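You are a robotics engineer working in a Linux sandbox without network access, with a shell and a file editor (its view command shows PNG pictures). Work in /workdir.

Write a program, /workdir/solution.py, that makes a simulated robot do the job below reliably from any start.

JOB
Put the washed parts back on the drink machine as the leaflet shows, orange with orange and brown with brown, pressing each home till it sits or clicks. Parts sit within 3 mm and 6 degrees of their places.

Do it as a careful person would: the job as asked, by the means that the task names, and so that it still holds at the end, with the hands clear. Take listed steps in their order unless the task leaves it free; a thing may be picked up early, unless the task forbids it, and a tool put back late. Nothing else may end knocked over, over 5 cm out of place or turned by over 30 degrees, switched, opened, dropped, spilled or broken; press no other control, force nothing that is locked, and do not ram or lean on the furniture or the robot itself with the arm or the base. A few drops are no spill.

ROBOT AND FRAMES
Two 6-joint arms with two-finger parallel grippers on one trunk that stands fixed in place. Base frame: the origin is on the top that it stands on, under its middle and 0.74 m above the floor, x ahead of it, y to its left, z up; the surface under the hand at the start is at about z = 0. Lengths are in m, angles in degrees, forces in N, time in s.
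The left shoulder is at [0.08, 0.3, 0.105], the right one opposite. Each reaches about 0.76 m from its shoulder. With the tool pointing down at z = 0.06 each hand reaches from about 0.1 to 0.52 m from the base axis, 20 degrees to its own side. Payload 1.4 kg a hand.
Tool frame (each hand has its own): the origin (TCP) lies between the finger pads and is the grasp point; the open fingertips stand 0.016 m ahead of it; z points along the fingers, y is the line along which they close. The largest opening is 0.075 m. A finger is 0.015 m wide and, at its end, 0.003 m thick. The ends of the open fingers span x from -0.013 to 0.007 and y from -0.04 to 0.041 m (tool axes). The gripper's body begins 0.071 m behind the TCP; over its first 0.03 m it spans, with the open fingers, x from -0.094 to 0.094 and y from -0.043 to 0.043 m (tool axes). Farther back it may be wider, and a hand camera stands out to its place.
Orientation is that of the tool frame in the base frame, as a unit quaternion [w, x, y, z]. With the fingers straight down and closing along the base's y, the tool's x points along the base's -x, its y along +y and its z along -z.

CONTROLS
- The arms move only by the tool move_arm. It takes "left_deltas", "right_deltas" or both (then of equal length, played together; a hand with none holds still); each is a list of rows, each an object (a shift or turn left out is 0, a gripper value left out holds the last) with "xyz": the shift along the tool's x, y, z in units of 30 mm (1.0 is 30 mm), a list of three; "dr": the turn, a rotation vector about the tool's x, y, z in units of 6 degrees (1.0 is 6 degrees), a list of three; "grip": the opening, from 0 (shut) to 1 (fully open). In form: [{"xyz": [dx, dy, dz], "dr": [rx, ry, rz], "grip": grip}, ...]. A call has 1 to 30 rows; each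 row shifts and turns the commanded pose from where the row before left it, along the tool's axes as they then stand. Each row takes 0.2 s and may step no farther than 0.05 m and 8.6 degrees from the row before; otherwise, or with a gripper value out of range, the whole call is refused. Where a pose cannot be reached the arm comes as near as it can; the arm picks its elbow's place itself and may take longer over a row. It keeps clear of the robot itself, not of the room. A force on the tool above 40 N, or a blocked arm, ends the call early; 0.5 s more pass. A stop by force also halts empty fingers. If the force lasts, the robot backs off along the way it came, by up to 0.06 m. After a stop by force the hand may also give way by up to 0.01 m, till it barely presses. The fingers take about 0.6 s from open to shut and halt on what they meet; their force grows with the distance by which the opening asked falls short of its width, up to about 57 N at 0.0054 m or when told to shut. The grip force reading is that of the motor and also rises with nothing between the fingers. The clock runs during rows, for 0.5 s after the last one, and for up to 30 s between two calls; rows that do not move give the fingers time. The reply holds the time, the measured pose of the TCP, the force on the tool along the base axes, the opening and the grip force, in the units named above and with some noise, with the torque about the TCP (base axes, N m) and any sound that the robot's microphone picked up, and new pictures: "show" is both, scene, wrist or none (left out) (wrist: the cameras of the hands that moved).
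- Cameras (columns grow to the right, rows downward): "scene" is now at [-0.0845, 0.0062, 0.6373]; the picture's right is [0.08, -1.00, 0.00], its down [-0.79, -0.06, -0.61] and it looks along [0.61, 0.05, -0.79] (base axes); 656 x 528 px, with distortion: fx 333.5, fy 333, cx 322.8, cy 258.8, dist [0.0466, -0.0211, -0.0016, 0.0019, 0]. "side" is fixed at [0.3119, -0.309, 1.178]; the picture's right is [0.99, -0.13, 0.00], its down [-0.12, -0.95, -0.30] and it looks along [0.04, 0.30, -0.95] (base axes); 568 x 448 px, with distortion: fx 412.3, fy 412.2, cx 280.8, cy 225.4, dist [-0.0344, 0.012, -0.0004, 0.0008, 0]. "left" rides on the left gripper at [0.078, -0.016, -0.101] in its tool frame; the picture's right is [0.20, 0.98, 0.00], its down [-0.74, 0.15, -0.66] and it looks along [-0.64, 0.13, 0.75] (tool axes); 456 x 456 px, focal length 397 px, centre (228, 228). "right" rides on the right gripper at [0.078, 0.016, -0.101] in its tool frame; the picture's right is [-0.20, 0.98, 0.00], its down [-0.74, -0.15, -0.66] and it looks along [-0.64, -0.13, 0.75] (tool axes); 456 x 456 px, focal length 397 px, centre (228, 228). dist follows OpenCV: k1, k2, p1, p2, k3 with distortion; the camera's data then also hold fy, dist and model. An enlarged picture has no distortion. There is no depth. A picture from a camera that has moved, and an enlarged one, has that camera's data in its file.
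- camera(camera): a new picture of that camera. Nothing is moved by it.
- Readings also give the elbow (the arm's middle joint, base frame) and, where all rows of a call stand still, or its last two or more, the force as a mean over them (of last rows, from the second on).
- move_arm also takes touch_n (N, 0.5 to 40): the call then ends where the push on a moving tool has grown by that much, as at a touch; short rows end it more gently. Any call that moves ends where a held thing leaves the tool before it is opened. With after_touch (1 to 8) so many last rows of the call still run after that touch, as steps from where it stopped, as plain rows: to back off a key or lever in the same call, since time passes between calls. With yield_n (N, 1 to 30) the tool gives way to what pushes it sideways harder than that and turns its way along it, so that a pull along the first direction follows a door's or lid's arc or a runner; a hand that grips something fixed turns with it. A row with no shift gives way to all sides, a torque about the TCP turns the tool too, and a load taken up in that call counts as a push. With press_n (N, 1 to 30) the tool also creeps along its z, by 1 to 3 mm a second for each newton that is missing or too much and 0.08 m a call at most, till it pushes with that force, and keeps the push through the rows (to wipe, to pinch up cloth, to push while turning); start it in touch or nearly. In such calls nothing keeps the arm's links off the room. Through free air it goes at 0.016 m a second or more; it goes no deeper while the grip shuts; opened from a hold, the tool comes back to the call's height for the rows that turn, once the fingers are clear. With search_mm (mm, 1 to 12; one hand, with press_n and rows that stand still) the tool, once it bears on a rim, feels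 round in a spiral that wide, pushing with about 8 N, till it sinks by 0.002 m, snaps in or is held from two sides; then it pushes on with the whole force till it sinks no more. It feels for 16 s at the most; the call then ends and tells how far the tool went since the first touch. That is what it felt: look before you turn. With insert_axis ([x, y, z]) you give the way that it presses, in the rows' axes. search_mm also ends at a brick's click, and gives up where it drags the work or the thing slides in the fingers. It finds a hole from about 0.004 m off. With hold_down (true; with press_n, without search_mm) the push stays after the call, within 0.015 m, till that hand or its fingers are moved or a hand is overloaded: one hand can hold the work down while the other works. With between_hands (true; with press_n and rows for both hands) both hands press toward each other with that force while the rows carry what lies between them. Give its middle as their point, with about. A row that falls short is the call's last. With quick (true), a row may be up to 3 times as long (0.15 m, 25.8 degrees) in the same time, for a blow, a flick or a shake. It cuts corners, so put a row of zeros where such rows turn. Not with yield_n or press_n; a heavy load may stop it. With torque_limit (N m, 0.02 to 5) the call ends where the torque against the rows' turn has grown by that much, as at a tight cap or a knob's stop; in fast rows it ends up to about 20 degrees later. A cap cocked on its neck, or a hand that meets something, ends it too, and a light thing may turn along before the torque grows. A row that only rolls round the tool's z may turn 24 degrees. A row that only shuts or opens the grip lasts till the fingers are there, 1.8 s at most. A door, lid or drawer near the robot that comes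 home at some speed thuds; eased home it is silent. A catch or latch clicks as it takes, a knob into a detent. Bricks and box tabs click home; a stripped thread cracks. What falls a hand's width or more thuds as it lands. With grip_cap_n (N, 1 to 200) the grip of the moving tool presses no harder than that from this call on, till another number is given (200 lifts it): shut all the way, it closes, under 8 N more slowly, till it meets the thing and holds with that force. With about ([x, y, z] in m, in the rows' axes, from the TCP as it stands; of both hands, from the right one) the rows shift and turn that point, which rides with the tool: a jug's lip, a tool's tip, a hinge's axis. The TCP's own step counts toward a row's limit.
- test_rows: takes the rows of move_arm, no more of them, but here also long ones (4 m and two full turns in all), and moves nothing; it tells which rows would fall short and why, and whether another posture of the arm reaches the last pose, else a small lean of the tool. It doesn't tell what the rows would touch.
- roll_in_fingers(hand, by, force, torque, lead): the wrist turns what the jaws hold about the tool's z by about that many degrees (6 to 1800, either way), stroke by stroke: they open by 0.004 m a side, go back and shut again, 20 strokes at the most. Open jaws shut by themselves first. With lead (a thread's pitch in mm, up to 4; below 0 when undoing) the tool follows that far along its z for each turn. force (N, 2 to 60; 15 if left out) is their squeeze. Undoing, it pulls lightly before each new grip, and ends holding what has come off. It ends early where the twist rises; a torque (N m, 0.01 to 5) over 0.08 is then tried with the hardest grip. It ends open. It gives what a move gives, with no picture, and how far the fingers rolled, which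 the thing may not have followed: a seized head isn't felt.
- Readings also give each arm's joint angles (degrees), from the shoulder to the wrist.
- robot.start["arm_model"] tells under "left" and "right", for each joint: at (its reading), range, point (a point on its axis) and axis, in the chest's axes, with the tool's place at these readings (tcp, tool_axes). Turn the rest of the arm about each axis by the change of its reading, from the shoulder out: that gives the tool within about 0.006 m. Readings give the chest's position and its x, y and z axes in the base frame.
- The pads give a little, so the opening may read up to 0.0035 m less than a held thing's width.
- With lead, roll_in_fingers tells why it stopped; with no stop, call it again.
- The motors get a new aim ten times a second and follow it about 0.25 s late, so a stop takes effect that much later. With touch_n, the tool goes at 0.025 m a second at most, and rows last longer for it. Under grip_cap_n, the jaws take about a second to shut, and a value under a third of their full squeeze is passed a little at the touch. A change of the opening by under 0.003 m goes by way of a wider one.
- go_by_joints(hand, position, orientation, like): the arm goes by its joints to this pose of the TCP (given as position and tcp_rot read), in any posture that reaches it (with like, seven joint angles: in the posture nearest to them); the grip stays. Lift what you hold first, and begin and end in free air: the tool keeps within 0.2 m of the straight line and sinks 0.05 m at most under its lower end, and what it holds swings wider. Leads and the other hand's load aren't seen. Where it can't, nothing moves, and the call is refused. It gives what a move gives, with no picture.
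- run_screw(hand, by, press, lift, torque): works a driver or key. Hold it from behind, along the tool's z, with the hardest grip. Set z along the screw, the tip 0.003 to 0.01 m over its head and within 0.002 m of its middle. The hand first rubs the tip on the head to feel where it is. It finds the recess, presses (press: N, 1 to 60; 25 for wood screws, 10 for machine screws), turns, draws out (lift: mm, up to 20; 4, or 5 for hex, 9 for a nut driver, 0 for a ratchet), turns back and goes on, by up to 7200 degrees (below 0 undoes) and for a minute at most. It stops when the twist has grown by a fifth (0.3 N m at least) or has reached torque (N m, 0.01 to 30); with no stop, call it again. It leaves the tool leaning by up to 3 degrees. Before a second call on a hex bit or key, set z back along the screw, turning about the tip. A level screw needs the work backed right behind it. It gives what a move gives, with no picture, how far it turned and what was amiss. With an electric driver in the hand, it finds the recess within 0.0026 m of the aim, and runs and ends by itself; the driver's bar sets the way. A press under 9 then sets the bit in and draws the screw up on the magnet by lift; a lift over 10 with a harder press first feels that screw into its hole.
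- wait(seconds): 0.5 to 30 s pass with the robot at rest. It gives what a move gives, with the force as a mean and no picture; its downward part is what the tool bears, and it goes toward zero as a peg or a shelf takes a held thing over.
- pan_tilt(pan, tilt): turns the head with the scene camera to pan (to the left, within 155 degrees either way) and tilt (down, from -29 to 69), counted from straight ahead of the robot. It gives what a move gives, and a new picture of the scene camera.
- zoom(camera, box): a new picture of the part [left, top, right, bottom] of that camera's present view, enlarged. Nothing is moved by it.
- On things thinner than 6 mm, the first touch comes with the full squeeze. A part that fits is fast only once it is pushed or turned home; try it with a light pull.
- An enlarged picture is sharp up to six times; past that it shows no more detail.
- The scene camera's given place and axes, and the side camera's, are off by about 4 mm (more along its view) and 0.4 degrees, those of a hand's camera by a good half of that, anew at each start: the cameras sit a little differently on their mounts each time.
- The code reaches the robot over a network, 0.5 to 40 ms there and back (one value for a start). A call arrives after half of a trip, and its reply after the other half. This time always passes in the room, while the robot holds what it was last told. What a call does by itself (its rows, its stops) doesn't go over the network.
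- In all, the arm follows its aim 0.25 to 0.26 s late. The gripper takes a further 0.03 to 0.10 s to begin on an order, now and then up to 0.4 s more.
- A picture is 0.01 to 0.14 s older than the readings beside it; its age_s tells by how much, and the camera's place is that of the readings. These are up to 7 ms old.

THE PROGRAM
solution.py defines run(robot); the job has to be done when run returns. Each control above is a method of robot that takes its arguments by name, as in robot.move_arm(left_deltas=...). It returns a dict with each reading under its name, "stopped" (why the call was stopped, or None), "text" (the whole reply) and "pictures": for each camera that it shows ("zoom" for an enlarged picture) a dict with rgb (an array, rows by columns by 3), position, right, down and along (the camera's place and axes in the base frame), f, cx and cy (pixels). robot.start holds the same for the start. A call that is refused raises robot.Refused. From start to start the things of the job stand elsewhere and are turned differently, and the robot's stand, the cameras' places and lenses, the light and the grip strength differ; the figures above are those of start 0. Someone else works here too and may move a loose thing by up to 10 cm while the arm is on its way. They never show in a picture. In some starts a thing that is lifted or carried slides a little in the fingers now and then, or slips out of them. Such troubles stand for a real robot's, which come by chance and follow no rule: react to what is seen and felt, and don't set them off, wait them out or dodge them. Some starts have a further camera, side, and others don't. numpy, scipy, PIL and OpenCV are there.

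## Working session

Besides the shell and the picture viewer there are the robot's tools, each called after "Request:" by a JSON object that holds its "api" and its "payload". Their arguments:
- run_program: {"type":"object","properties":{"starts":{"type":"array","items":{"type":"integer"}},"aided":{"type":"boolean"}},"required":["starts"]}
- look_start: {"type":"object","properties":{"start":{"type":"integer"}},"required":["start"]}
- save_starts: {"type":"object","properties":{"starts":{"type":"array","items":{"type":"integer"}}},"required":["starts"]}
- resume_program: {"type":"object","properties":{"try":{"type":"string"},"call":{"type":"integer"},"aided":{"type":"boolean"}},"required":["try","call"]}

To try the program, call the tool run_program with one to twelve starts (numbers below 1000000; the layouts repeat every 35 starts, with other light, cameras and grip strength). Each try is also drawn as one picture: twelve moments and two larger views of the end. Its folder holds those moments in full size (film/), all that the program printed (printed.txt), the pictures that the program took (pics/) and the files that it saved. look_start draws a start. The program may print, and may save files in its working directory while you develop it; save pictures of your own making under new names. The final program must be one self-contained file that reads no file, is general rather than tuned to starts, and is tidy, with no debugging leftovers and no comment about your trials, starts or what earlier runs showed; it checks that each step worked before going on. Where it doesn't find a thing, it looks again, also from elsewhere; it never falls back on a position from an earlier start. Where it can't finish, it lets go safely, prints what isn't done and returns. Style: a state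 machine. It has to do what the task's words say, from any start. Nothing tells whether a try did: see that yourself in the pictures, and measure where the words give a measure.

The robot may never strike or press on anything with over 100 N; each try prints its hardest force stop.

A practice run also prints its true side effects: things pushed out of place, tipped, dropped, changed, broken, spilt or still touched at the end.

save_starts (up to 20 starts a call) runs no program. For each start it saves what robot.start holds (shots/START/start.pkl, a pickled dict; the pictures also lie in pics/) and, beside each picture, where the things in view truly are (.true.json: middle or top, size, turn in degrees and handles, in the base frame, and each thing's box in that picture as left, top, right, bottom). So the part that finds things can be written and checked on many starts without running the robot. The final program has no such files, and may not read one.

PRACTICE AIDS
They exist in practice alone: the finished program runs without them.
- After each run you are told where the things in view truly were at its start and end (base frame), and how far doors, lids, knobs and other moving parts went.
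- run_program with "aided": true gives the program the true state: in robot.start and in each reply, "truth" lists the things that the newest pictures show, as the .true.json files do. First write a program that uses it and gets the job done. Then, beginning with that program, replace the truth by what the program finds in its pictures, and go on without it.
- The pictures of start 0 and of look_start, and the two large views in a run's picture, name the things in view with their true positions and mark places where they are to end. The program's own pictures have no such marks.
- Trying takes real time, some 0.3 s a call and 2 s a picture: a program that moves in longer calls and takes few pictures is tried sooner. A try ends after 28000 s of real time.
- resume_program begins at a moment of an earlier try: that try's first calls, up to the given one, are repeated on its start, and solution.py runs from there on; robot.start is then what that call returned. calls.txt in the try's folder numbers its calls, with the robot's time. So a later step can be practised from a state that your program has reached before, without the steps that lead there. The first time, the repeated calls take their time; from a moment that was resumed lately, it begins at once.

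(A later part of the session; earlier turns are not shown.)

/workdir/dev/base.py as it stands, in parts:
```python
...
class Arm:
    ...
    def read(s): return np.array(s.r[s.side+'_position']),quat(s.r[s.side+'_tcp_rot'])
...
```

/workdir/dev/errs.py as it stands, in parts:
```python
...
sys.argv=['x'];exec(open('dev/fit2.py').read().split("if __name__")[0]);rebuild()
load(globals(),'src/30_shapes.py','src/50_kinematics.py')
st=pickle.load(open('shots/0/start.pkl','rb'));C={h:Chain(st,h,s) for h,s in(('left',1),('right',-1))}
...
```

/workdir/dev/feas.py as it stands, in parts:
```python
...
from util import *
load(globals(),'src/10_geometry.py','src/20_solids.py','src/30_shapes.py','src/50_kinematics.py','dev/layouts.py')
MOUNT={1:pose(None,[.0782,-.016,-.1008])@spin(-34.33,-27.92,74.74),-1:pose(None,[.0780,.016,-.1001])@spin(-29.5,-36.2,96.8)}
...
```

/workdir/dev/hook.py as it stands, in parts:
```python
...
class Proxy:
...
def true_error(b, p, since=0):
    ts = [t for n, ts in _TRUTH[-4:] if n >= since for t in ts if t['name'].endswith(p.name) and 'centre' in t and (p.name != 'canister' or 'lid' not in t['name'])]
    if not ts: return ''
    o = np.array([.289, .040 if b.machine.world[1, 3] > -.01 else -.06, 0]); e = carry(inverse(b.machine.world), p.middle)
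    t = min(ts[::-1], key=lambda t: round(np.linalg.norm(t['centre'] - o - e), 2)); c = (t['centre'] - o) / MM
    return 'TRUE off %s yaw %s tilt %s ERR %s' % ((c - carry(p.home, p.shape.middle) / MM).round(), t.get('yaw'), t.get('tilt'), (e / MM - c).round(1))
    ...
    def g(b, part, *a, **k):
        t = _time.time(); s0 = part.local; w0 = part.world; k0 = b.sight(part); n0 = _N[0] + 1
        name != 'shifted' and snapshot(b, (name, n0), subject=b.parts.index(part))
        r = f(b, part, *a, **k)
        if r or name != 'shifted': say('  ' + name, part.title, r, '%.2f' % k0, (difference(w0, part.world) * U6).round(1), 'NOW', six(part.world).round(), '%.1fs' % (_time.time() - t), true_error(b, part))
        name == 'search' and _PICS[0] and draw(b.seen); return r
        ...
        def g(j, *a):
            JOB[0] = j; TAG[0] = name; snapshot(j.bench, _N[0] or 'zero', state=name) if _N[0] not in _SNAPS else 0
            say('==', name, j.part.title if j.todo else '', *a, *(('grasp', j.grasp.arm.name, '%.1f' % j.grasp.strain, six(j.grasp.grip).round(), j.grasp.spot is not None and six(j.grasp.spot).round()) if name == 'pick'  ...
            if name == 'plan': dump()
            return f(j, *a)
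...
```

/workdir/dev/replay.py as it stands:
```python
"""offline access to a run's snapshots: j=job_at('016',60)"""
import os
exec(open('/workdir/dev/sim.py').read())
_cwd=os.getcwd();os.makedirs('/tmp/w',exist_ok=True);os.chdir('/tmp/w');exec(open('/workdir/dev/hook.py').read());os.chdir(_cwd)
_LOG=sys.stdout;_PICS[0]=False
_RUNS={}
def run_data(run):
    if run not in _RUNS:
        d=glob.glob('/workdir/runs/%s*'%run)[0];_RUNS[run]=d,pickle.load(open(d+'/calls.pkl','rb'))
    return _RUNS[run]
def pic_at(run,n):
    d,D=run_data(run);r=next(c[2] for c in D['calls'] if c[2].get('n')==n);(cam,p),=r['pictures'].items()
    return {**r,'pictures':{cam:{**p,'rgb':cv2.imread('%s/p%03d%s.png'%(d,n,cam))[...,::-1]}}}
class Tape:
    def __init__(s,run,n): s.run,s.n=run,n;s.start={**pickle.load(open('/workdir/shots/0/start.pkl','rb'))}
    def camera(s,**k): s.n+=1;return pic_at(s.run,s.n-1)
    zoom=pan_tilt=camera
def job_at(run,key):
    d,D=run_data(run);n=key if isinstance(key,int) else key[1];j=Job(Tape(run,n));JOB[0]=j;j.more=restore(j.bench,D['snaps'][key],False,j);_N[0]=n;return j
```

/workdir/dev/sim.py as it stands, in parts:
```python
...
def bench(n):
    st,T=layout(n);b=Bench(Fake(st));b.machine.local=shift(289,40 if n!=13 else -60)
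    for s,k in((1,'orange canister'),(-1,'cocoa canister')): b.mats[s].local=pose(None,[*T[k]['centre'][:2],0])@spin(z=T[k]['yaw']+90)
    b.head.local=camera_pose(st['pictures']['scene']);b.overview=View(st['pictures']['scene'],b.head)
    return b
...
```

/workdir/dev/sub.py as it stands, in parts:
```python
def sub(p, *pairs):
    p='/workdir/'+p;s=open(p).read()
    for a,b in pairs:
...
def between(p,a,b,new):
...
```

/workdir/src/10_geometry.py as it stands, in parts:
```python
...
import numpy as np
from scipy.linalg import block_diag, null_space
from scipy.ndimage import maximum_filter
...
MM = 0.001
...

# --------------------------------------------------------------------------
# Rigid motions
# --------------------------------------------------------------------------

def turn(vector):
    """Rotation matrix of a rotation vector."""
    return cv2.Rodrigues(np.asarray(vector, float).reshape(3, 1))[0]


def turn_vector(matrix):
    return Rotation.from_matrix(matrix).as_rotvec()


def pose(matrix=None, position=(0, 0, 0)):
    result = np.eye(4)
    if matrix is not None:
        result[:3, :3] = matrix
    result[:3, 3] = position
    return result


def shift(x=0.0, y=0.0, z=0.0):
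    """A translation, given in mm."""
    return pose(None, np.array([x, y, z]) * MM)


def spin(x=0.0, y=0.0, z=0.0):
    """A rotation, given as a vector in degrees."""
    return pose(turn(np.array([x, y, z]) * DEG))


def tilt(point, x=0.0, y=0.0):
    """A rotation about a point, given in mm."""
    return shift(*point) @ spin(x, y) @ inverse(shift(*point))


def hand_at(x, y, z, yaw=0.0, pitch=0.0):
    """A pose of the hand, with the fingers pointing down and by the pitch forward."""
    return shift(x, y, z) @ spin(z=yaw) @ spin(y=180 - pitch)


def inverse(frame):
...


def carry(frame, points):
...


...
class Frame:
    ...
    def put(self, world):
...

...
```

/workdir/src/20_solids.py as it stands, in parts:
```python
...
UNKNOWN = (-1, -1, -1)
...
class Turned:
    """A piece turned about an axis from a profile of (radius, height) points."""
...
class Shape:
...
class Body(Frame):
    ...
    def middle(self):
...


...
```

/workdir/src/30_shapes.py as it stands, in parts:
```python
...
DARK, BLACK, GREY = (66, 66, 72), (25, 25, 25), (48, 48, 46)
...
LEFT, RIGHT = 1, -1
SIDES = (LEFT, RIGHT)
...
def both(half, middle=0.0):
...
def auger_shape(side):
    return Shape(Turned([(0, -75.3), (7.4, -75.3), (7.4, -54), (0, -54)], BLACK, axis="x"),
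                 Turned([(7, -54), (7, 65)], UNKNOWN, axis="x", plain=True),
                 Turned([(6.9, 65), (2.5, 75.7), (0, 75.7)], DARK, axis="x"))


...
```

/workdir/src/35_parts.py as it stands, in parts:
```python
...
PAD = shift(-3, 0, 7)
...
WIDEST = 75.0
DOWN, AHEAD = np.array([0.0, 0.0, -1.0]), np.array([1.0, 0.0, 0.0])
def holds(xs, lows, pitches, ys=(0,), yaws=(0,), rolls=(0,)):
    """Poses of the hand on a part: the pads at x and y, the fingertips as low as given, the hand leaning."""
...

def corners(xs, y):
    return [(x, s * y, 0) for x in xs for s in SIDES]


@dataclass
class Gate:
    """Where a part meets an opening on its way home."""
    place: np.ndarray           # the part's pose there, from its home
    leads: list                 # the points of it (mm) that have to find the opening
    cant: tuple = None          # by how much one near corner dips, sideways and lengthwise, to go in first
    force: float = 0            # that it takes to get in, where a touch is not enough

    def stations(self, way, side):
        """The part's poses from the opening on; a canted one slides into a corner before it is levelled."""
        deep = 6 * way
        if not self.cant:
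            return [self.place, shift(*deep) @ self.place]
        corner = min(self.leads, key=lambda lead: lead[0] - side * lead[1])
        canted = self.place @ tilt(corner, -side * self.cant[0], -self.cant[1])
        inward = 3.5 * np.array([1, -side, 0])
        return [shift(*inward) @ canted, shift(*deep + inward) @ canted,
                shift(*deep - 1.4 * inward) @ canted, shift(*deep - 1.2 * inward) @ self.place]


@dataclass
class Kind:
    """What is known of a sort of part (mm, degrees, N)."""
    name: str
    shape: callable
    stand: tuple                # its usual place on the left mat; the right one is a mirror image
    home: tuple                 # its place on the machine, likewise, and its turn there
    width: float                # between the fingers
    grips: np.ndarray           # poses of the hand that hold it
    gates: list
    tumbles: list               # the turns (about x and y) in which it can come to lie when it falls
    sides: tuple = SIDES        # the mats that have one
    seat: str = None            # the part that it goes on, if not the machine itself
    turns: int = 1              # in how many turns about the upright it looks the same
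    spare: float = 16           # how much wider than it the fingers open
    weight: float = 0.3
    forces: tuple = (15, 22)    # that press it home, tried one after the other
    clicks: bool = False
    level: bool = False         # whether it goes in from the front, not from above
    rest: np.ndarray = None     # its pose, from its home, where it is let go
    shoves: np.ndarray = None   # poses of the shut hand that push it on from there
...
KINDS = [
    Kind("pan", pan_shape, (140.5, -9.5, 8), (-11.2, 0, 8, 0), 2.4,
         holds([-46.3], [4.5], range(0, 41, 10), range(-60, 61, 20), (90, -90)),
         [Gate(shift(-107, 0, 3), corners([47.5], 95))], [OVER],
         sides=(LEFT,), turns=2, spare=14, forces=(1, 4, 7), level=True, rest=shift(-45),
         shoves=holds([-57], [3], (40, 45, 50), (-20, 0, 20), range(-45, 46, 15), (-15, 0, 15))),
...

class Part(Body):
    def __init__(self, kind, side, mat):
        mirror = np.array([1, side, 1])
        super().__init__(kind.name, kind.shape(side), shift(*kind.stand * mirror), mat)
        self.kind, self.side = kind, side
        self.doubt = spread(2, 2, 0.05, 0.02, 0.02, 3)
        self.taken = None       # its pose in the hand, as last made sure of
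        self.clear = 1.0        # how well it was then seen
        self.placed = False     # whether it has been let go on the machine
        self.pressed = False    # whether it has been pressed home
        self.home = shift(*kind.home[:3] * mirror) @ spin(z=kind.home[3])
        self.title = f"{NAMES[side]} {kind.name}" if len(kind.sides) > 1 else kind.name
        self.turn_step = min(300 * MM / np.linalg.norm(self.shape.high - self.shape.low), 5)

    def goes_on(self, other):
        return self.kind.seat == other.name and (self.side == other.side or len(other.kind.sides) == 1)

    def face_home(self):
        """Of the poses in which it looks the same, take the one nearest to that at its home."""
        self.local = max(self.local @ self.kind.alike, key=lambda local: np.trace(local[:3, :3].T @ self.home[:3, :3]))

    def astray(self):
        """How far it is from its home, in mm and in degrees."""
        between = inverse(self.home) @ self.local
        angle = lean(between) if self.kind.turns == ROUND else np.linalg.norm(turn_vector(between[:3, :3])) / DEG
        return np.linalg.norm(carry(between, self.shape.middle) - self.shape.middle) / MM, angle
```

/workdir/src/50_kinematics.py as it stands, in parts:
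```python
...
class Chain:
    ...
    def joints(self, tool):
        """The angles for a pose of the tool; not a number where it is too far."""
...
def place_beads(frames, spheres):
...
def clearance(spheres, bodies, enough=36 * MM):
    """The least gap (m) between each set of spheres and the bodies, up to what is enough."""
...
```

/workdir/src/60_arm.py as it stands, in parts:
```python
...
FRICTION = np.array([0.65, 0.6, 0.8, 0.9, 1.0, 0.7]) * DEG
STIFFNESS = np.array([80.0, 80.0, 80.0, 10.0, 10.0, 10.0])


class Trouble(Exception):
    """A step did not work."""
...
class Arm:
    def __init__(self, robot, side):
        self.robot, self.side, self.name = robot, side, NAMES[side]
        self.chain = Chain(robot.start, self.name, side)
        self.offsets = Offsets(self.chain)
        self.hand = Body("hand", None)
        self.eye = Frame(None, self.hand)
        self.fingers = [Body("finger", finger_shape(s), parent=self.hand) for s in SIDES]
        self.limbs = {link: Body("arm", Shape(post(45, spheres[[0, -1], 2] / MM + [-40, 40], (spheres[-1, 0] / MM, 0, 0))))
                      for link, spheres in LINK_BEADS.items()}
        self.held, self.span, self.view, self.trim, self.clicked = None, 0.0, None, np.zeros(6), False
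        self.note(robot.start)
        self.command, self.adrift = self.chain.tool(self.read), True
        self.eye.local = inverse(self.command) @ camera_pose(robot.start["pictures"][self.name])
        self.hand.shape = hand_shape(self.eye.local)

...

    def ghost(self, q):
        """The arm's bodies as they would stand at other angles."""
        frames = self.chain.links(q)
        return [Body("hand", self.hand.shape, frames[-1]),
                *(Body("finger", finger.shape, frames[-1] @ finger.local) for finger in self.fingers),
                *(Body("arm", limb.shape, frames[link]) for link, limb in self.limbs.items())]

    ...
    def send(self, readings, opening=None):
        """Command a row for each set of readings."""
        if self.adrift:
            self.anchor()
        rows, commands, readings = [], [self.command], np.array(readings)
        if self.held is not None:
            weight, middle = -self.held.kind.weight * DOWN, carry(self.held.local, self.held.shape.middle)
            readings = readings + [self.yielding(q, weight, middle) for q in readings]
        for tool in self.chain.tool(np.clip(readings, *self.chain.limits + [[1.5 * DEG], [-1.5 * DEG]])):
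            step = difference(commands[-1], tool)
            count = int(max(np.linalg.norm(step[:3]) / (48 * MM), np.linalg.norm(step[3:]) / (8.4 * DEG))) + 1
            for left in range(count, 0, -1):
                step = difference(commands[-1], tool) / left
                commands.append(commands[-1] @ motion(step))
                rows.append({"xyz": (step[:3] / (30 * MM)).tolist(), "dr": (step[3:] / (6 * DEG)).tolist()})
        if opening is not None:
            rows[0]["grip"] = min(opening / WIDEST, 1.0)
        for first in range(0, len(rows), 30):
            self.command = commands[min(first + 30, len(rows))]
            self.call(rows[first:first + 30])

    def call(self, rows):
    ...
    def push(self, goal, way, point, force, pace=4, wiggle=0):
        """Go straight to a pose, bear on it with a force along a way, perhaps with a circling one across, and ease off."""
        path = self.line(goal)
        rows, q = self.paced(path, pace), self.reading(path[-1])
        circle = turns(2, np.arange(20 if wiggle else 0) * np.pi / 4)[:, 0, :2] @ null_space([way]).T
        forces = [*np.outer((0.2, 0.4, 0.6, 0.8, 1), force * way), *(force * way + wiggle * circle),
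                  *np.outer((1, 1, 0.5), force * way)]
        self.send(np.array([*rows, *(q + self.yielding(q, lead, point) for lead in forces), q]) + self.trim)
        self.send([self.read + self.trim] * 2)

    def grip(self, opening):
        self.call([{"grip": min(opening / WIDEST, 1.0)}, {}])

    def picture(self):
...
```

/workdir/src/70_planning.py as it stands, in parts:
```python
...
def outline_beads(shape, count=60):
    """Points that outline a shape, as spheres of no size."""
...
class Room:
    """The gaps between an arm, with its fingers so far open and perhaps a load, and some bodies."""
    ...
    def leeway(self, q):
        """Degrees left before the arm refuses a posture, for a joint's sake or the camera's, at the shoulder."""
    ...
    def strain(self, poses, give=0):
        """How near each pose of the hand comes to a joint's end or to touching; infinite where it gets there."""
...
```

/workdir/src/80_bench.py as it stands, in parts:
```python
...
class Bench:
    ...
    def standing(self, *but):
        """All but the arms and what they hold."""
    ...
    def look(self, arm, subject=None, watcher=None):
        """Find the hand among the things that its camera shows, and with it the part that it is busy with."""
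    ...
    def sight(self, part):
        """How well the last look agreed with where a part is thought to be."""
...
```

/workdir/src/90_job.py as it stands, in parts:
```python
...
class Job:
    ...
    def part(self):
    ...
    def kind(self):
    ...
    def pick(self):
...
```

View /tmp/m1.png

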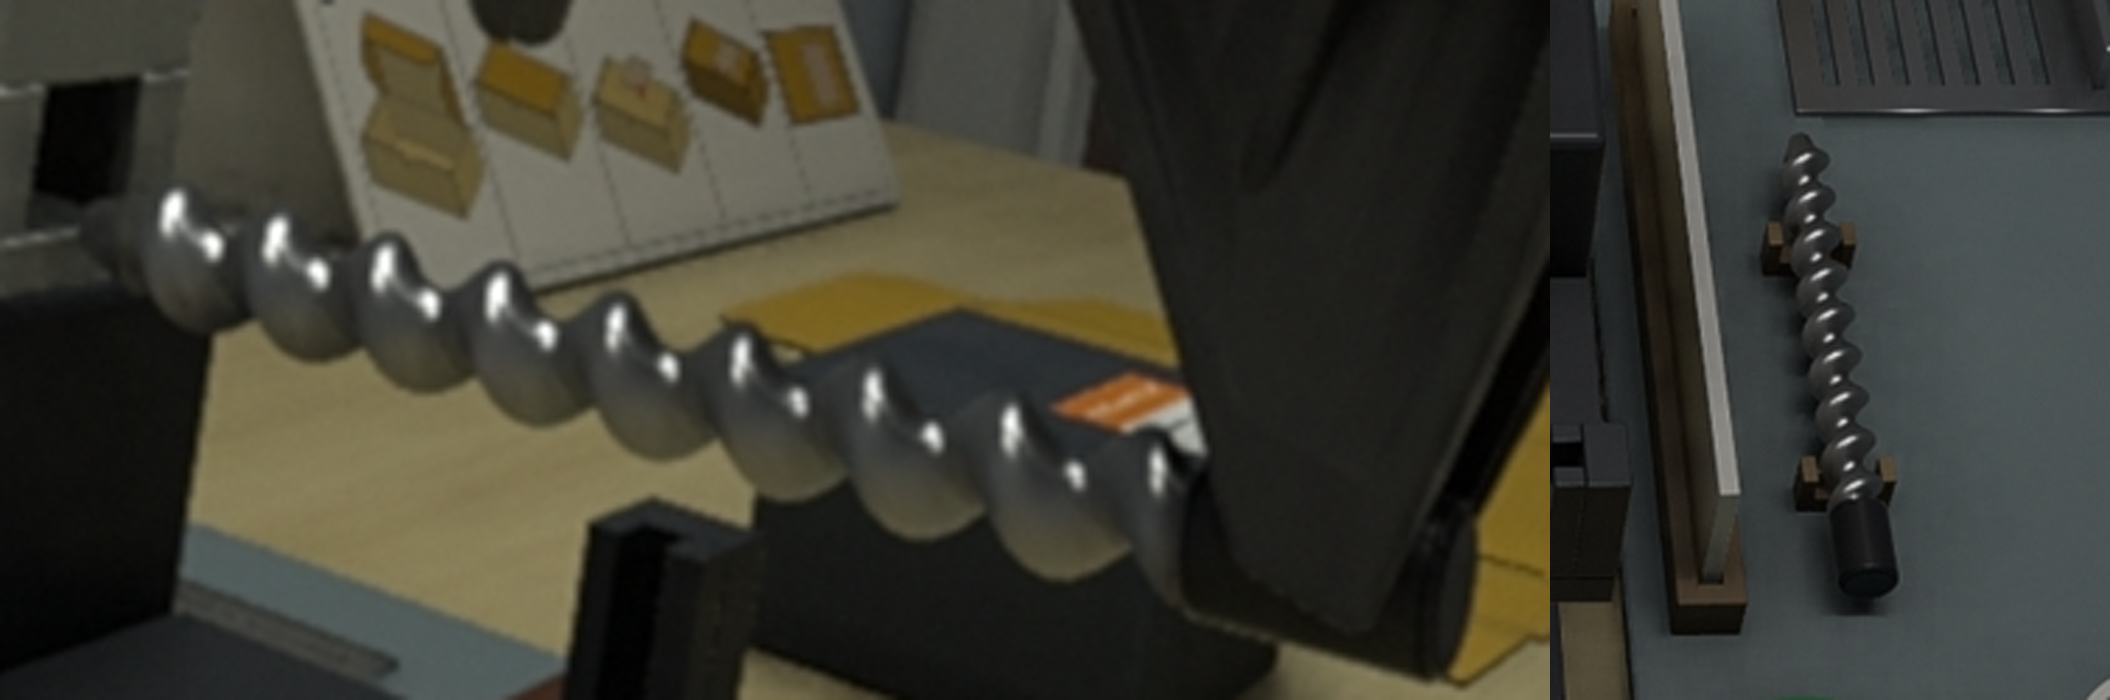

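```bash
cd /workdir && cat > dev/relook.py <<'E'
"""relook(run, name, shape=None): replay the looks at a part; returns rows (n, tag, err xyz, sight, shifted)"""
import os;os.environ['OMP_NUM_THREADS']=os.environ['OPENBLAS_NUM_THREADS']='1'
exec(open('/workdir/dev/replay.py').read())
_LOG=open('/dev/null','w')
def truth_of(run,n,b,p):
    d,D=run_data(run);_TRUTH.clear()
    for c in D['calls']:
        if n<=c[2].get('n',-1)<=n+2 and c[2].get('truth') and c[0] in('camera','zoom'): t=c[2]['truth'];_TRUTH.append((n,t['things'] if isinstance(t,dict) else t))
    s=true_error(b,p);return np.array(s.split('ERR')[1].strip(' []').split(),float) if s else np.full(3,np.nan)
def relook(run,name,tags,shape=None,step=1):
    d,D=run_data(run);out=[]
    keys=[k for k in D['snaps'] if isinstance(k,tuple) and k[0]=='pre']
    for k in keys:
        m=pickle.loads(D['snaps'][k])['more']
        if m['subject'] is None or ('look',k[1]) not in D['snaps']: continue
        tag=pickle.loads(D['snaps'][('look',k[1])])['more']['tag']
        if tag not in tags or [kk.name for kk in KINDS for _ in kk.sides][m['subject']]!=name: continue
        out.append((k,tag))
    rows=[]
    for k,tag in out[::step]:
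        j=job_at(run,k);b=j.bench;m=j.more;a=b.arms[m['side']];p=b.parts[m['subject']]
        if shape:
            for q in b.parts:
                if q.name==name: q.shape=shape(q.side)
        b.look(a,p,b.arms[-a.side] if m['helped'] else None);rows.append((k[1],tag,truth_of(run,k[1],b,p),b.sight(p)))
    return rows
E
cat > /tmp/a.py <<'E'
exec(open('/workdir/dev/relook.py').read())
r=float(sys.argv[1])
def shape(side):
    return Shape(Turned([(0, -75.3), (7.4, -75.3), (7.4, -54), (0, -54)], BLACK, axis="x"),
                 Turned([(r, -54), (r, 65)], UNKNOWN, axis="x"),
                 Turned([(6.9, 65), (2.5, 75.7), (0, 75.7)], DARK, axis="x"))
for run in ('025_start18','025_start17','025_start16','025_start6'):
    rows=relook(run,'auger',('carry','align','enter'),shape if r else None,2 if '18' in run else 1);E=np.array([x[2] for x in rows])
    print(r,run,len(rows),'rms',np.sqrt(np.nanmean(E**2,0)),'mean',np.nanmean(E,0),'max',np.nanmax(abs(E),0),'sight',np.mean([x[3] for x in rows]).round(2),flush=True)
E
(timeout 560 python3 /tmp/a.py 0 > /tmp/o0 2>&1 &  timeout 560 python3 /tmp/a.py 6.7 > /tmp/o1 2>&1; wait); cat /tmp/o0 /tmp/o1
```

```text
0.0 025_start18 19 rms [0.51 2.81 3.75] mean [-0.19  2.07  2.82] max [1.3 4.7 7.6] sight 0.49
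0.0 025_start17 10 rms [0.29 1.15 1.84] mean [-0.18  0.55  0.68] max [0.5 2.2 4.2] sight 0.57
0.0 025_start16 10 rms [0.47 1.83 2.18] mean [-0.05 -0.72  0.61] max [0.8 4.4 4.7] sight 0.55
0.0 025_start6 8 rms [0.59 1.46 0.76] mean [ 0.44 -1.32  0.08] max [0.8 2.5 1.6] sight 0.58
6.7 025_start18 19 rms [0.45 1.95 1.72] mean [-0.03  0.4   0.28] max [1.1 4.4 6.9] sight 0.46
6.7 025_start17 10 rms [0.3  1.05 1.45] mean [-0.13  0.39  0.19] max [0.6 1.8 4.1] sight 0.47
6.7 025_start16 10 rms [0.37 1.22 1.86] mean [-0.09 -0.53 -0.21] max [0.6 2.  4.8] sight 0.47
6.7 025_start6 8 rms [0.61 1.05 0.43] mean [ 0.44 -0.93  0.07] max [0.8 1.9 0.8] sight 0.48
```

```bash
cd /workdir && cat > /tmp/e.py <<'E'
exec(open('/workdir/dev/sub.py').read())
sub('src/30_shapes.py',('Turned([(7, -54), (7, 65)], UNKNOWN, axis="x", plain=True)','Turned([(6.7, -54), (6.7, 65)], UNKNOWN, axis="x")'))
between('src/35_parts.py','def corners(xs','@dataclass\nclass Gate','''def all_round(axis, *points):
    """Poses of the hand from every side, closing along an axis on one of some points, deep in the pads or at the tips."""
    across = {"x": spin(z=90), "y": np.eye(4), "z": spin(x=90)}[axis]
    return np.array([shift(*point) @ across @ spin(y=pitch) @ spin(z=roll) @ shift(2, 0, -depth)
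                     for point, pitch, roll, depth in product(points, range(0, 360, 15), (0, 180), (7, 11, 14.7))])


def corners(xs, y):
    return [(x, s * y, 0) for x in xs for s in SIDES]


''')
between('src/35_parts.py','@dataclass\nclass Kind','class Part(','''@dataclass
class Kind:
    """What is known of a sort of part (mm, degrees, N)."""
    name: str
    shape: callable
    stand: tuple                # its usual place on the left mat; the right one is a mirror image
    home: tuple                 # its place on the machine, likewise, and its turn there
    width: float                # between the fingers
    grips: np.ndarray           # poses of the hand with which it can be put in
    gates: list
    tumbles: list               # the turns (about x and y) in which it can come to lie when it falls
    pinches: list               # further widths and poses of the hand, to turn it over with
    sides: tuple = SIDES        # the mats that have one
    seat: str = None            # the part that it goes on, if not the machine itself
    turns: int = 1              # in how many turns about the upright it looks the same
    spare: float = 16           # how much wider than it the fingers open
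    weight: float = 0.3
    forces: tuple = (15, 22)    # that press it home, tried one after the other
    clicks: bool = False
    level: bool = False         # whether it goes in from the front, not from above
    rest: np.ndarray = None     # its pose, from its home, where it is let go
    shoves: np.ndarray = None   # poses of the hand that push it on from there, shut or holding its end
    wiggles: tuple = ()         # the forces that rock it by its end where it catches
    slack: tuple = (8, 6, 6, 8, 8, 4)   # how far it can be from its home once it is in
    play: tuple = (0,)          # how it can lean where it stands
    stands: bool = True         # whether it stands safely on the table by itself

    def __post_init__(self):
        self.way = AHEAD if self.level else DOWN
        self.rest = np.eye(4) if self.rest is None else self.rest
        self.alike = np.array([spin(z=360 * i / self.turns) for i in range(self.turns)])
        self.leans = np.array([spin(x=angle) for angle in self.play])

    def opening(self, width):
        return min(width + self.spare, WIDEST)

    def stations(self, side, gate=0):
        return self.gates[gate].stations(self.way, side)

    def before(self, distance, side, gate=0):
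        """Its pose so far before a gate, in the hand on a side."""
        return shift(*-distance * self.way) @ self.stations(side, gate)[0]


ROUND = 24
UPRIGHT, OVER = (0, 0), (0, 180)
NOSE_UP = tilt((-43.6, 0, 0), y=-10)
KINDS = [
    Kind("pan", pan_shape, (140.5, -9.5, 8), (-11.2, 0, 8, 0), 2.4,
         holds([-46.3], [4.5], range(0, 41, 10), range(-60, 61, 20), (90, -90)),
         [Gate(shift(-107, 0, 3), corners([47.5], 95))], [OVER], [(2.4, all_round("y", (0, 93.8, 14)))],
         sides=(LEFT,), turns=2, spare=14, forces=(1, 4, 7), level=True, rest=shift(-45),
         shoves=holds([-57], [3], (40, 45, 50), (-20, 0, 20), range(-45, 46, 15), (-15, 0, 15))),
    Kind("grille", grille_shape, (140, 22, 8), (-11.2, 0, 18.2, 0), 2.8, holds((-33, -20, 0, 20), [7], range(0, 51, 5)),
         [Gate(shift(z=7.2) @ NOSE_UP, corners([-43.6], 91), (4, 0))], [(169, 0)],
         [(2.8, all_round("y", (0, 0, 14))), (3, all_round("z", (0, 86, 1.5), (38, 60, 1.5), (-38, 60, 1.5)))],
         sides=(RIGHT,), seat="pan", turns=2, spare=12, forces=(2, 4), rest=shift(-4) @ NOSE_UP),
    Kind("nozzle", nozzle_shape, (-140, 57, 9), (0, 50, 104.2, 0), 26.6, holds([0], [22.5], range(0, 56, 5)),
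         [Gate(shift(z=20.6), [(0, 0, 0)])], [OVER, (0, 70)], [(26.6, all_round("y", (0, 0, 26)))],
         turns=ROUND, forces=(20, 28), clicks=True, stands=False),
    Kind("funnel", funnel_shape, (-140, -10, 9), (0, 50, 129, 0), 53.8, holds([0], [22], range(0, 46, 5)),
         [Gate(shift(z=7), [(0, 0, 0)])], [OVER, (0, 48), (0, 90)], [(53.8, all_round("y", (0, 0, 30)))],
         seat="nozzle", turns=ROUND, stands=False),
    Kind("trap", trap_shape, (-135, -93, 8), (0, 50, 160.5, 0), 53.8, holds([0], [6], range(0, 46, 5)),
         [Gate(shift(z=5), corners(both(16), 16))], [OVER, (0, 90)], [(53.8, all_round("y", (0, 0, 9.8)))],
         seat="funnel", turns=ROUND),
    Kind("canister", canister_shape, (0, 0, 8), (86.3, 50, 172.2, 0), 56, holds([10], (45, 58), range(10, 61, 5)),
         [Gate(shift(z=6.3), corners((-40, 70), 28))], [(90, 0), (-90, 0), OVER, (0, 90)],
         [(56, all_round("y", (10, 0, 25), (10, 0, 55), (-20, 0, 40))),
          (2.9, all_round("x", (68.1, 0, 72), (-38.7, 0, 72))), (36.5, all_round("z", (-64, 0, 27)))],
         spare=19, weight=2, clicks=True),
    Kind("auger", auger_shape, (0, -73, 23), (77, 50, 195.5, 0), 14.8,
         holds([-64], [-5], range(10, 51, 5), rolls=range(-45, 46, 15)), [Gate(shift(-137), [(75, 0, 0)])],
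         [], [(14.8, all_round("y", (-64, 0, 0)))],
         seat="canister", spare=14, forces=(1, 3), level=True, rest=shift(-18), slack=(10, 0.5, 0.5, 0.1, 0.3, 0.3),
         shoves=holds([-74], [-8], (40, 50, 60), rolls=range(-30, 31, 15)), wiggles=(1.8, 2.4, 3)),
    Kind("chute", chute_shape, (-138, 130, 8), (16.4, 50, 178.9, 0), 40.8, holds((-15, -7), (14, 26), range(-25, 61, 5)),
         [Gate(shift(z=38.3), corners([-5], 19)), Gate(shift(z=9.4), [(14.8, 0, 29)])],
         [OVER, (90, 0), (-90, 0), (0, -90), (0, 70)],
         [(40.8, all_round("y", (-7, 0, 22))), (49.6, all_round("x", (0, 0, 39))),
          (42.9, all_round("z", (-23, 0, 21.5), (-7, 19, 21.5), (-7, -19, 21.5)))],
         seat="canister", forces=(4, 7, 10, 14), clicks=True),
    Kind("lid", lid_shape, (5, 97, 8), (101, 50, 247.2, 0), 13, holds((-14, 0), (10, 13), range(0, 56, 5)),
         [Gate(shift(z=5), corners(both(50.8), 23.9), force=5)], [OVER, (151, 0)],
         [(13, all_round("y", (0, 0, 15))), (57.4, all_round("y", (44, 0, 6.5))), (8, all_round("z", (42, 0, 4), (38, 17, 4)))],
         seat="canister", turns=2, clicks=True),
    Kind("panel", panel_shape, (25, -113, 8), (-38.2, 0, 125.4, -90), 5,
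         holds((-85, -75, 30, 60, 85), [40], range(0, 61, 10)), [Gate(shift(z=34.6), [(-100, 0, 0), (100, 0, 0)])],
         [(90, 0), (-90, 0)], [(54.8, all_round("z", (-30, 0, 27.4), (0, 0, 27.4), (30, 0, 27.4)))],
         sides=(RIGHT,), spare=10, weight=0.6, forces=(4, 8), play=(0, -6, 6), stands=False),
]


''')
sub('src/35_parts.py',
 ('''        self.turn_step = min(300 * MM / np.linalg.norm(self.shape.high - self.shape.low), 5)
''','''        self.size = np.linalg.norm(self.shape.high - self.shape.low) / MM
        self.turn_step = min(300 / self.size, 5)

    def resting(self, tumble):
        """Its pose when it lies in some way on a level, with its middle over the origin."""
        rest = spin(*tumble)
        return pose(None, [*-carry(rest, self.shape.middle)[:2], -carry(rest, self.shape.points)[:, 2].min()]) @ rest

    def rests(self):
        """All the ways in which it can lie, some way apart."""
        return [spin(z=yaw) @ self.resting(tumble) for tumble in (UPRIGHT, *self.kind.tumbles)
                for yaw in range(0, 360 // self.kind.turns if tumble in (UPRIGHT, OVER) else 360, 30)]
'''))
open('/workdir/src/85_grasps.py','w').write('''

# --------------------------------------------------------------------------
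# Choosing a hand and a grip for a part, and a spot where it can change grips
# --------------------------------------------------------------------------

@dataclass
class Grasp:
    strain: float
    arm: Arm
    grip: np.ndarray            # the hand's pose in the part's frame
    width: float                # of the part, between the fingers
    turn: np.ndarray = None     # how that frame is turned as the part is gripped
    spot: np.ndarray = None     # where it is taken first, if it cannot go straight home
    handed: bool = False        # whether the other hand takes it over there


def easiest(grasps, count=None):
    return sorted((grasp for grasp in grasps if np.isfinite(grasp.strain)), key=lambda grasp: grasp.strain)[:count]


class Planner:
    """Plans for one part; after setbacks its choices vary."""

    def __init__(self, bench, part, setbacks=0):
        self.bench, self.part, self.kind = bench, part, part.kind
        self.bodies = bench.standing(part)
        self.random, self.whim = np.random.default_rng(setbacks), min(0.2 * max(setbacks - 1, 0), 0.6)

    def room(self, arm, width, others=()):
        return Room(arm, [*self.bodies, *others], self.kind.opening(width))

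    def lifting(self, room, hands):
        """The strain of gripping the part and lifting it."""
        return room.strain(hands) + room.strain(shift(z=15) @ hands)

    def placing(self, arm, grips, give=0):
        """The strain of putting the part in."""
        home, room = self.bench.machine.world @ self.part.home, self.room(arm, self.kind.width)
        stations = (self.kind.before(10, arm.side), self.kind.rest)
        return sum(room.strain(home @ station @ grips, give) for station in stations)

    def lever(self, grips):
        return np.linalg.norm((grips @ PAD)[:, :2, 3] - self.part.shape.middle[:2], axis=1) * self.kind.weight * 15

    def picks(self, arm, width, grips):
        """For each of some grips, the easiest way to take hold of the part with it."""
        other, turned = self.bench.arms[-arm.side], (self.kind.leans[:, None] @ self.kind.alike).reshape(-1, 4, 4)
        room = self.room(arm, width, other.bodies if other.held else ())
        strains = self.lifting(room, self.part.world @ turned[:, None] @ grips) + (turned[:, 2, 2:3] < 0.999)
        strains = (strains + self.lever(grips)) * np.exp(self.whim * self.random.normal(size=len(grips)))
        return [Grasp(strains[i, j], arm, grips[j], width, turned[i]) for j, i in enumerate(strains.argmin(0))]

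    def puts(self, arm):
        """For each of the part's grips, the easiest way to put it in."""
        grips = self.kind.grips
        strains = self.placing(arm, self.kind.alike[:, None] @ grips).min(0) + (arm.side != self.part.side)
        return [Grasp(strain, arm, grip, self.kind.width) for strain, grip in zip(strains, grips)]

    def pinches(self, arm):
        """Ways to take hold of the part that serve only to turn it."""
        for width, grips in self.kind.pinches:
            spheres = place_beads(grips, self.room(arm, width).hand)
            grips = grips[clearance(spheres, [Body("part", self.part.shape)]) > MM]
            yield from self.picks(arm, width, grips)

    def grasp(self):
        """The easiest way to take the part home, straight if that is possible."""
        arms = [arm for arm in self.bench.arms.values() if arm.held is None]
        picks = [pick for arm in arms for pick in self.picks(arm, self.kind.width, self.kind.grips)]
        puts = [put for arm in arms for put in self.puts(arm)]
        best = easiest((replace(pick, strain=pick.strain + put.strain) for pick, put in zip(picks, puts)), 1)
        if not best or best[0].strain > 8:
            best = easiest(best + self.by_way_of([UPRIGHT], easiest(picks, 8), not self.kind.stands), 1)
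        if not best or best[0].strain > 25:
            best = easiest(best + self.turned_over(picks + [pinch for arm in arms for pinch in self.pinches(arm)]), 1)
        if not best:
            raise Trouble("no grip reaches it")
        return best[0]

    def regrasp(self, arm):
        """The way to another grip on a part that lies badly in the hand."""
        best = self.turned_over([Grasp(0, arm, inverse(self.part.local), arm.span)])
        if not best:
            raise Trouble("it lies badly in the hand")
        return best[0]

    def turned_over(self, picks):
        picks = easiest(picks)
        picks = picks[::len(picks) // 60 + 1]
        tumbles = [UPRIGHT] * self.kind.stands + self.kind.tumbles
        return self.by_way_of(tumbles, picks, False) or self.by_way_of(None, picks, True)

    def spots(self, tumbles, count=8000):
        """Free poses before the machine and the mats, lying on the table or else in the air, and how tight each is."""
        spots = turns(2, self.random.uniform(-np.pi, np.pi, count))
        if tumbles:
            spots[:, :2, 3] = self.random.uniform((40, -360), (240, 360), (count, 2)) * MM
            spots = spots @ np.resize([self.part.resting(tumble) for tumble in tumbles], (count, 4, 4))
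        else:
            spots[:, :3, :3] = Rotation.from_quat(self.random.normal(size=(count, 4))).as_matrix()
            spots[:, :3, 3] = self.random.uniform((120, -150, 100), (260, 150, 260), (count, 3)) * MM
        beside = [body for body in self.bodies if not tumbles or body is not self.bench.table]
        gaps = clearance(place_beads(spots, outline_beads(self.part.shape, 24)), beside) / MM
        return spots[gaps > 12], 20 / (gaps[gaps > 12] - 5)

    def ease(self, grasp, spots):
        """A quick measure of how well a grasp reaches spots, clear of the joints' ends and of the table."""
        hands, chain, bulk = spots @ grasp.grip, grasp.arm.chain, self.room(grasp.arm, grasp.width).bulk
        lowest = (hands[:, 2, :3] @ bulk[:, :3].T + hands[:, 2, 3:] - bulk[:, 3]).min(1)
        return np.minimum(chain.leeway(chain.joints(hands)), 2 * lowest / MM)

    def by_way_of(self, tumbles, picks, handed):
        """The easiest of some grasps that brings the part to a spot from which another takes it home, or none."""
        puts = easiest((replace(put, strain=put.strain + lever, grip=turned @ put.grip)
                        for arm in self.bench.arms.values() for put, lever in zip(self.puts(arm), self.lever(self.kind.grips))
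                        for turned in self.kind.alike[::max(self.kind.turns // 2, 1)]), 40)
        if not picks or not puts:
            return []
        spots, tight = self.spots(tumbles)
        eases = np.array([[np.max([self.ease(g, spots) for g in grasps if g.arm is arm] + [-tight], 0)
                           for arm in self.bench.arms.values()] for grasps in (picks, puts)])
        ease = np.minimum(eases[0], eases[1, ::-1] if handed else eases[1].max(0)).max(0)
        likely = np.argsort(tight + 12 / np.maximum(ease, 0.1))[:200]
        spots, tight = spots[likely], tight[likely]
        first, second = (np.array([g.strain + self.lifting(self.room(g.arm, g.width), spots @ g.grip) for g in grasps])
                         for grasps in (picks, puts))
        total = first[:, None] + second + tight + 2
        if handed:
            total[np.equal.outer([g.arm.side for g in picks], [g.arm.side for g in puts])] = np.inf
        for i, j, k in zip(*np.unravel_index(np.argsort(total.ravel())[:600], total.shape)):
            if not handed or (np.isfinite(total[i, j, k]) and self.apart(picks[i], puts[j], spots[k])):
                return easiest([replace(picks[i], strain=total[i, j, k], spot=spots[k], handed=handed)])
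        return []

    def apart(self, giver, taker, spot):
        """Whether two hands can hold the part at the same time."""
        ghost = giver.arm.ghost(giver.arm.chain.joints(spot @ giver.grip), self.kind.opening(giver.width))
        hands = spot @ taker.grip @ np.array([np.eye(4), shift(z=-35)])
        return (Room(taker.arm, ghost, self.kind.opening(taker.width)).gaps(taker.arm.chain.joints(hands)) > 5 * MM).all()
''')
sub('src/60_arm.py',
 ('''    def ghost(self, q):
        """The arm's bodies as they would stand at other angles."""''','''    def ghost(self, q, opening):
        """The arm's bodies as they would stand at other angles."""'''),
 ('''*(Body("finger", finger.shape, frames[-1] @ finger.local) for finger in self.fingers),''',
  '''*(Body("finger", finger.shape, frames[-1] @ shift(y=s * opening / 2)) for s, finger in zip(SIDES, self.fingers)),'''),
 ('''or without a wiggle''','') if 0 else ('''        circle = turns(2, np.arange(20 if wiggle else 0) * np.pi / 4)[:, 0, :2] @ null_space([way]).T
        forces = [*np.outer((0.2, 0.4, 0.6, 0.8, 1), force * way), *(force * way + wiggle * circle),
                  *np.outer((1, 1, 0.5), force * way)]
''','''        across = wiggle * ROCKING @ [np.cross(way, [0, 1, 0]), [0, 1, 0]] if wiggle else []
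        forces = [*np.outer((0.2, 0.4, 0.6, 0.8, 1), force * way), *(force * way + lead for lead in across),
                  *np.outer((1, 1, 0.5), force * way)]
'''),
 ("perhaps with a circling one across","perhaps rocking across it"),
 ('''STIFFNESS = np.array([80.0, 80.0, 80.0, 10.0, 10.0, 10.0])
''','''STIFFNESS = np.array([80.0, 80.0, 80.0, 10.0, 10.0, 10.0])
ROCKING = np.repeat([sign * np.array(way) for way in ((1, 0), (0.8, 0.8), (0.8, -0.8), (0, 1)) for sign in (1, -1)], 2, 0)
'''),
 ('''        self.held, self.span, self.view, self.trim, self.clicked = None, 0.0, None, np.zeros(6), False
''','''        self.held, self.span, self.shut = None, 0.0, False
        self.view, self.trim, self.clicked = None, np.zeros(6), False
'''),
 ('''            rows[0]["grip"] = min(opening / WIDEST, 1.0)
''','''            rows[0]["grip"], self.shut = opening / WIDEST, opening == 0
'''),
 ('''        self.call([{"grip": min(opening / WIDEST, 1.0)}, {}])
''','''        self.shut = opening == 0
        self.call([{"grip": opening / WIDEST}, {}])
'''))
sub('src/10_geometry.py',("import block_diag, null_space","import block_diag"))
E
python3 /tmp/e.py; grep -n "kind.opening\|kind.width\|\.lean\b\|ghost\|kind.rests\|wiggle" src/90_job.py src/80_bench.py dev/hook.py dev/dry*.py
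```

```text
src/90_job.py:148:        ghosts = [body for working in workings for body in self.arm.ghost(self.arm.chain.joints(working))]
src/90_job.py:149:        self.post(self.other, self.before(0), ghosts)
src/90_job.py:159:            arm.grip(max(self.kind.opening, arm.width + 8))
src/90_job.py:186:        bench, arm, other, part, opening = self.bench, self.arm, self.other, self.part, self.kind.opening
src/90_job.py:187:        grip = self.grasp.lean @ self.grasp.grip
src/90_job.py:197:        arm.span = self.kind.width
src/90_job.py:204:        part.put(part.world @ self.grasp.lean)
src/90_job.py:265:            arm.push(self.carrying(self.before(-2)), self.way, self.leading, force, wiggle=self.misses % 2 * force / 2)
src/90_job.py:326:        arm.push(self.home @ shift(*3 * kind.way) @ hand, self.way, TIPS[1], kind.forces[-1], 6, kind.wiggle)
src/80_bench.py:195:            for rest in part.kind.rests:
dev/hook.py:64:    for s, (v, o, h, w) in d['arms'].items(): a = b.arms[s]; vars(a).update(v); vars(a.offsets).update(o); a.view = vmake(w, a.eye); a.hand.shape = hand_shape(a.eye.local); a.offsets.solve(); a.held = None if h is None else F[h]; a.span = a.held.kind.width if a.held and not a.span else a.span; a.note(b.robot.start) if note else (a.reckon(), [setattr(f, 'local', shift(y=k * a.width / 2)) for k, f in zip(SIDES, a.fingers)])
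dev/dry.py:14:Arm.grip=lambda a,o,*x: moved(a,a.q,o or (J.kind.width if J.todo else 0))
```

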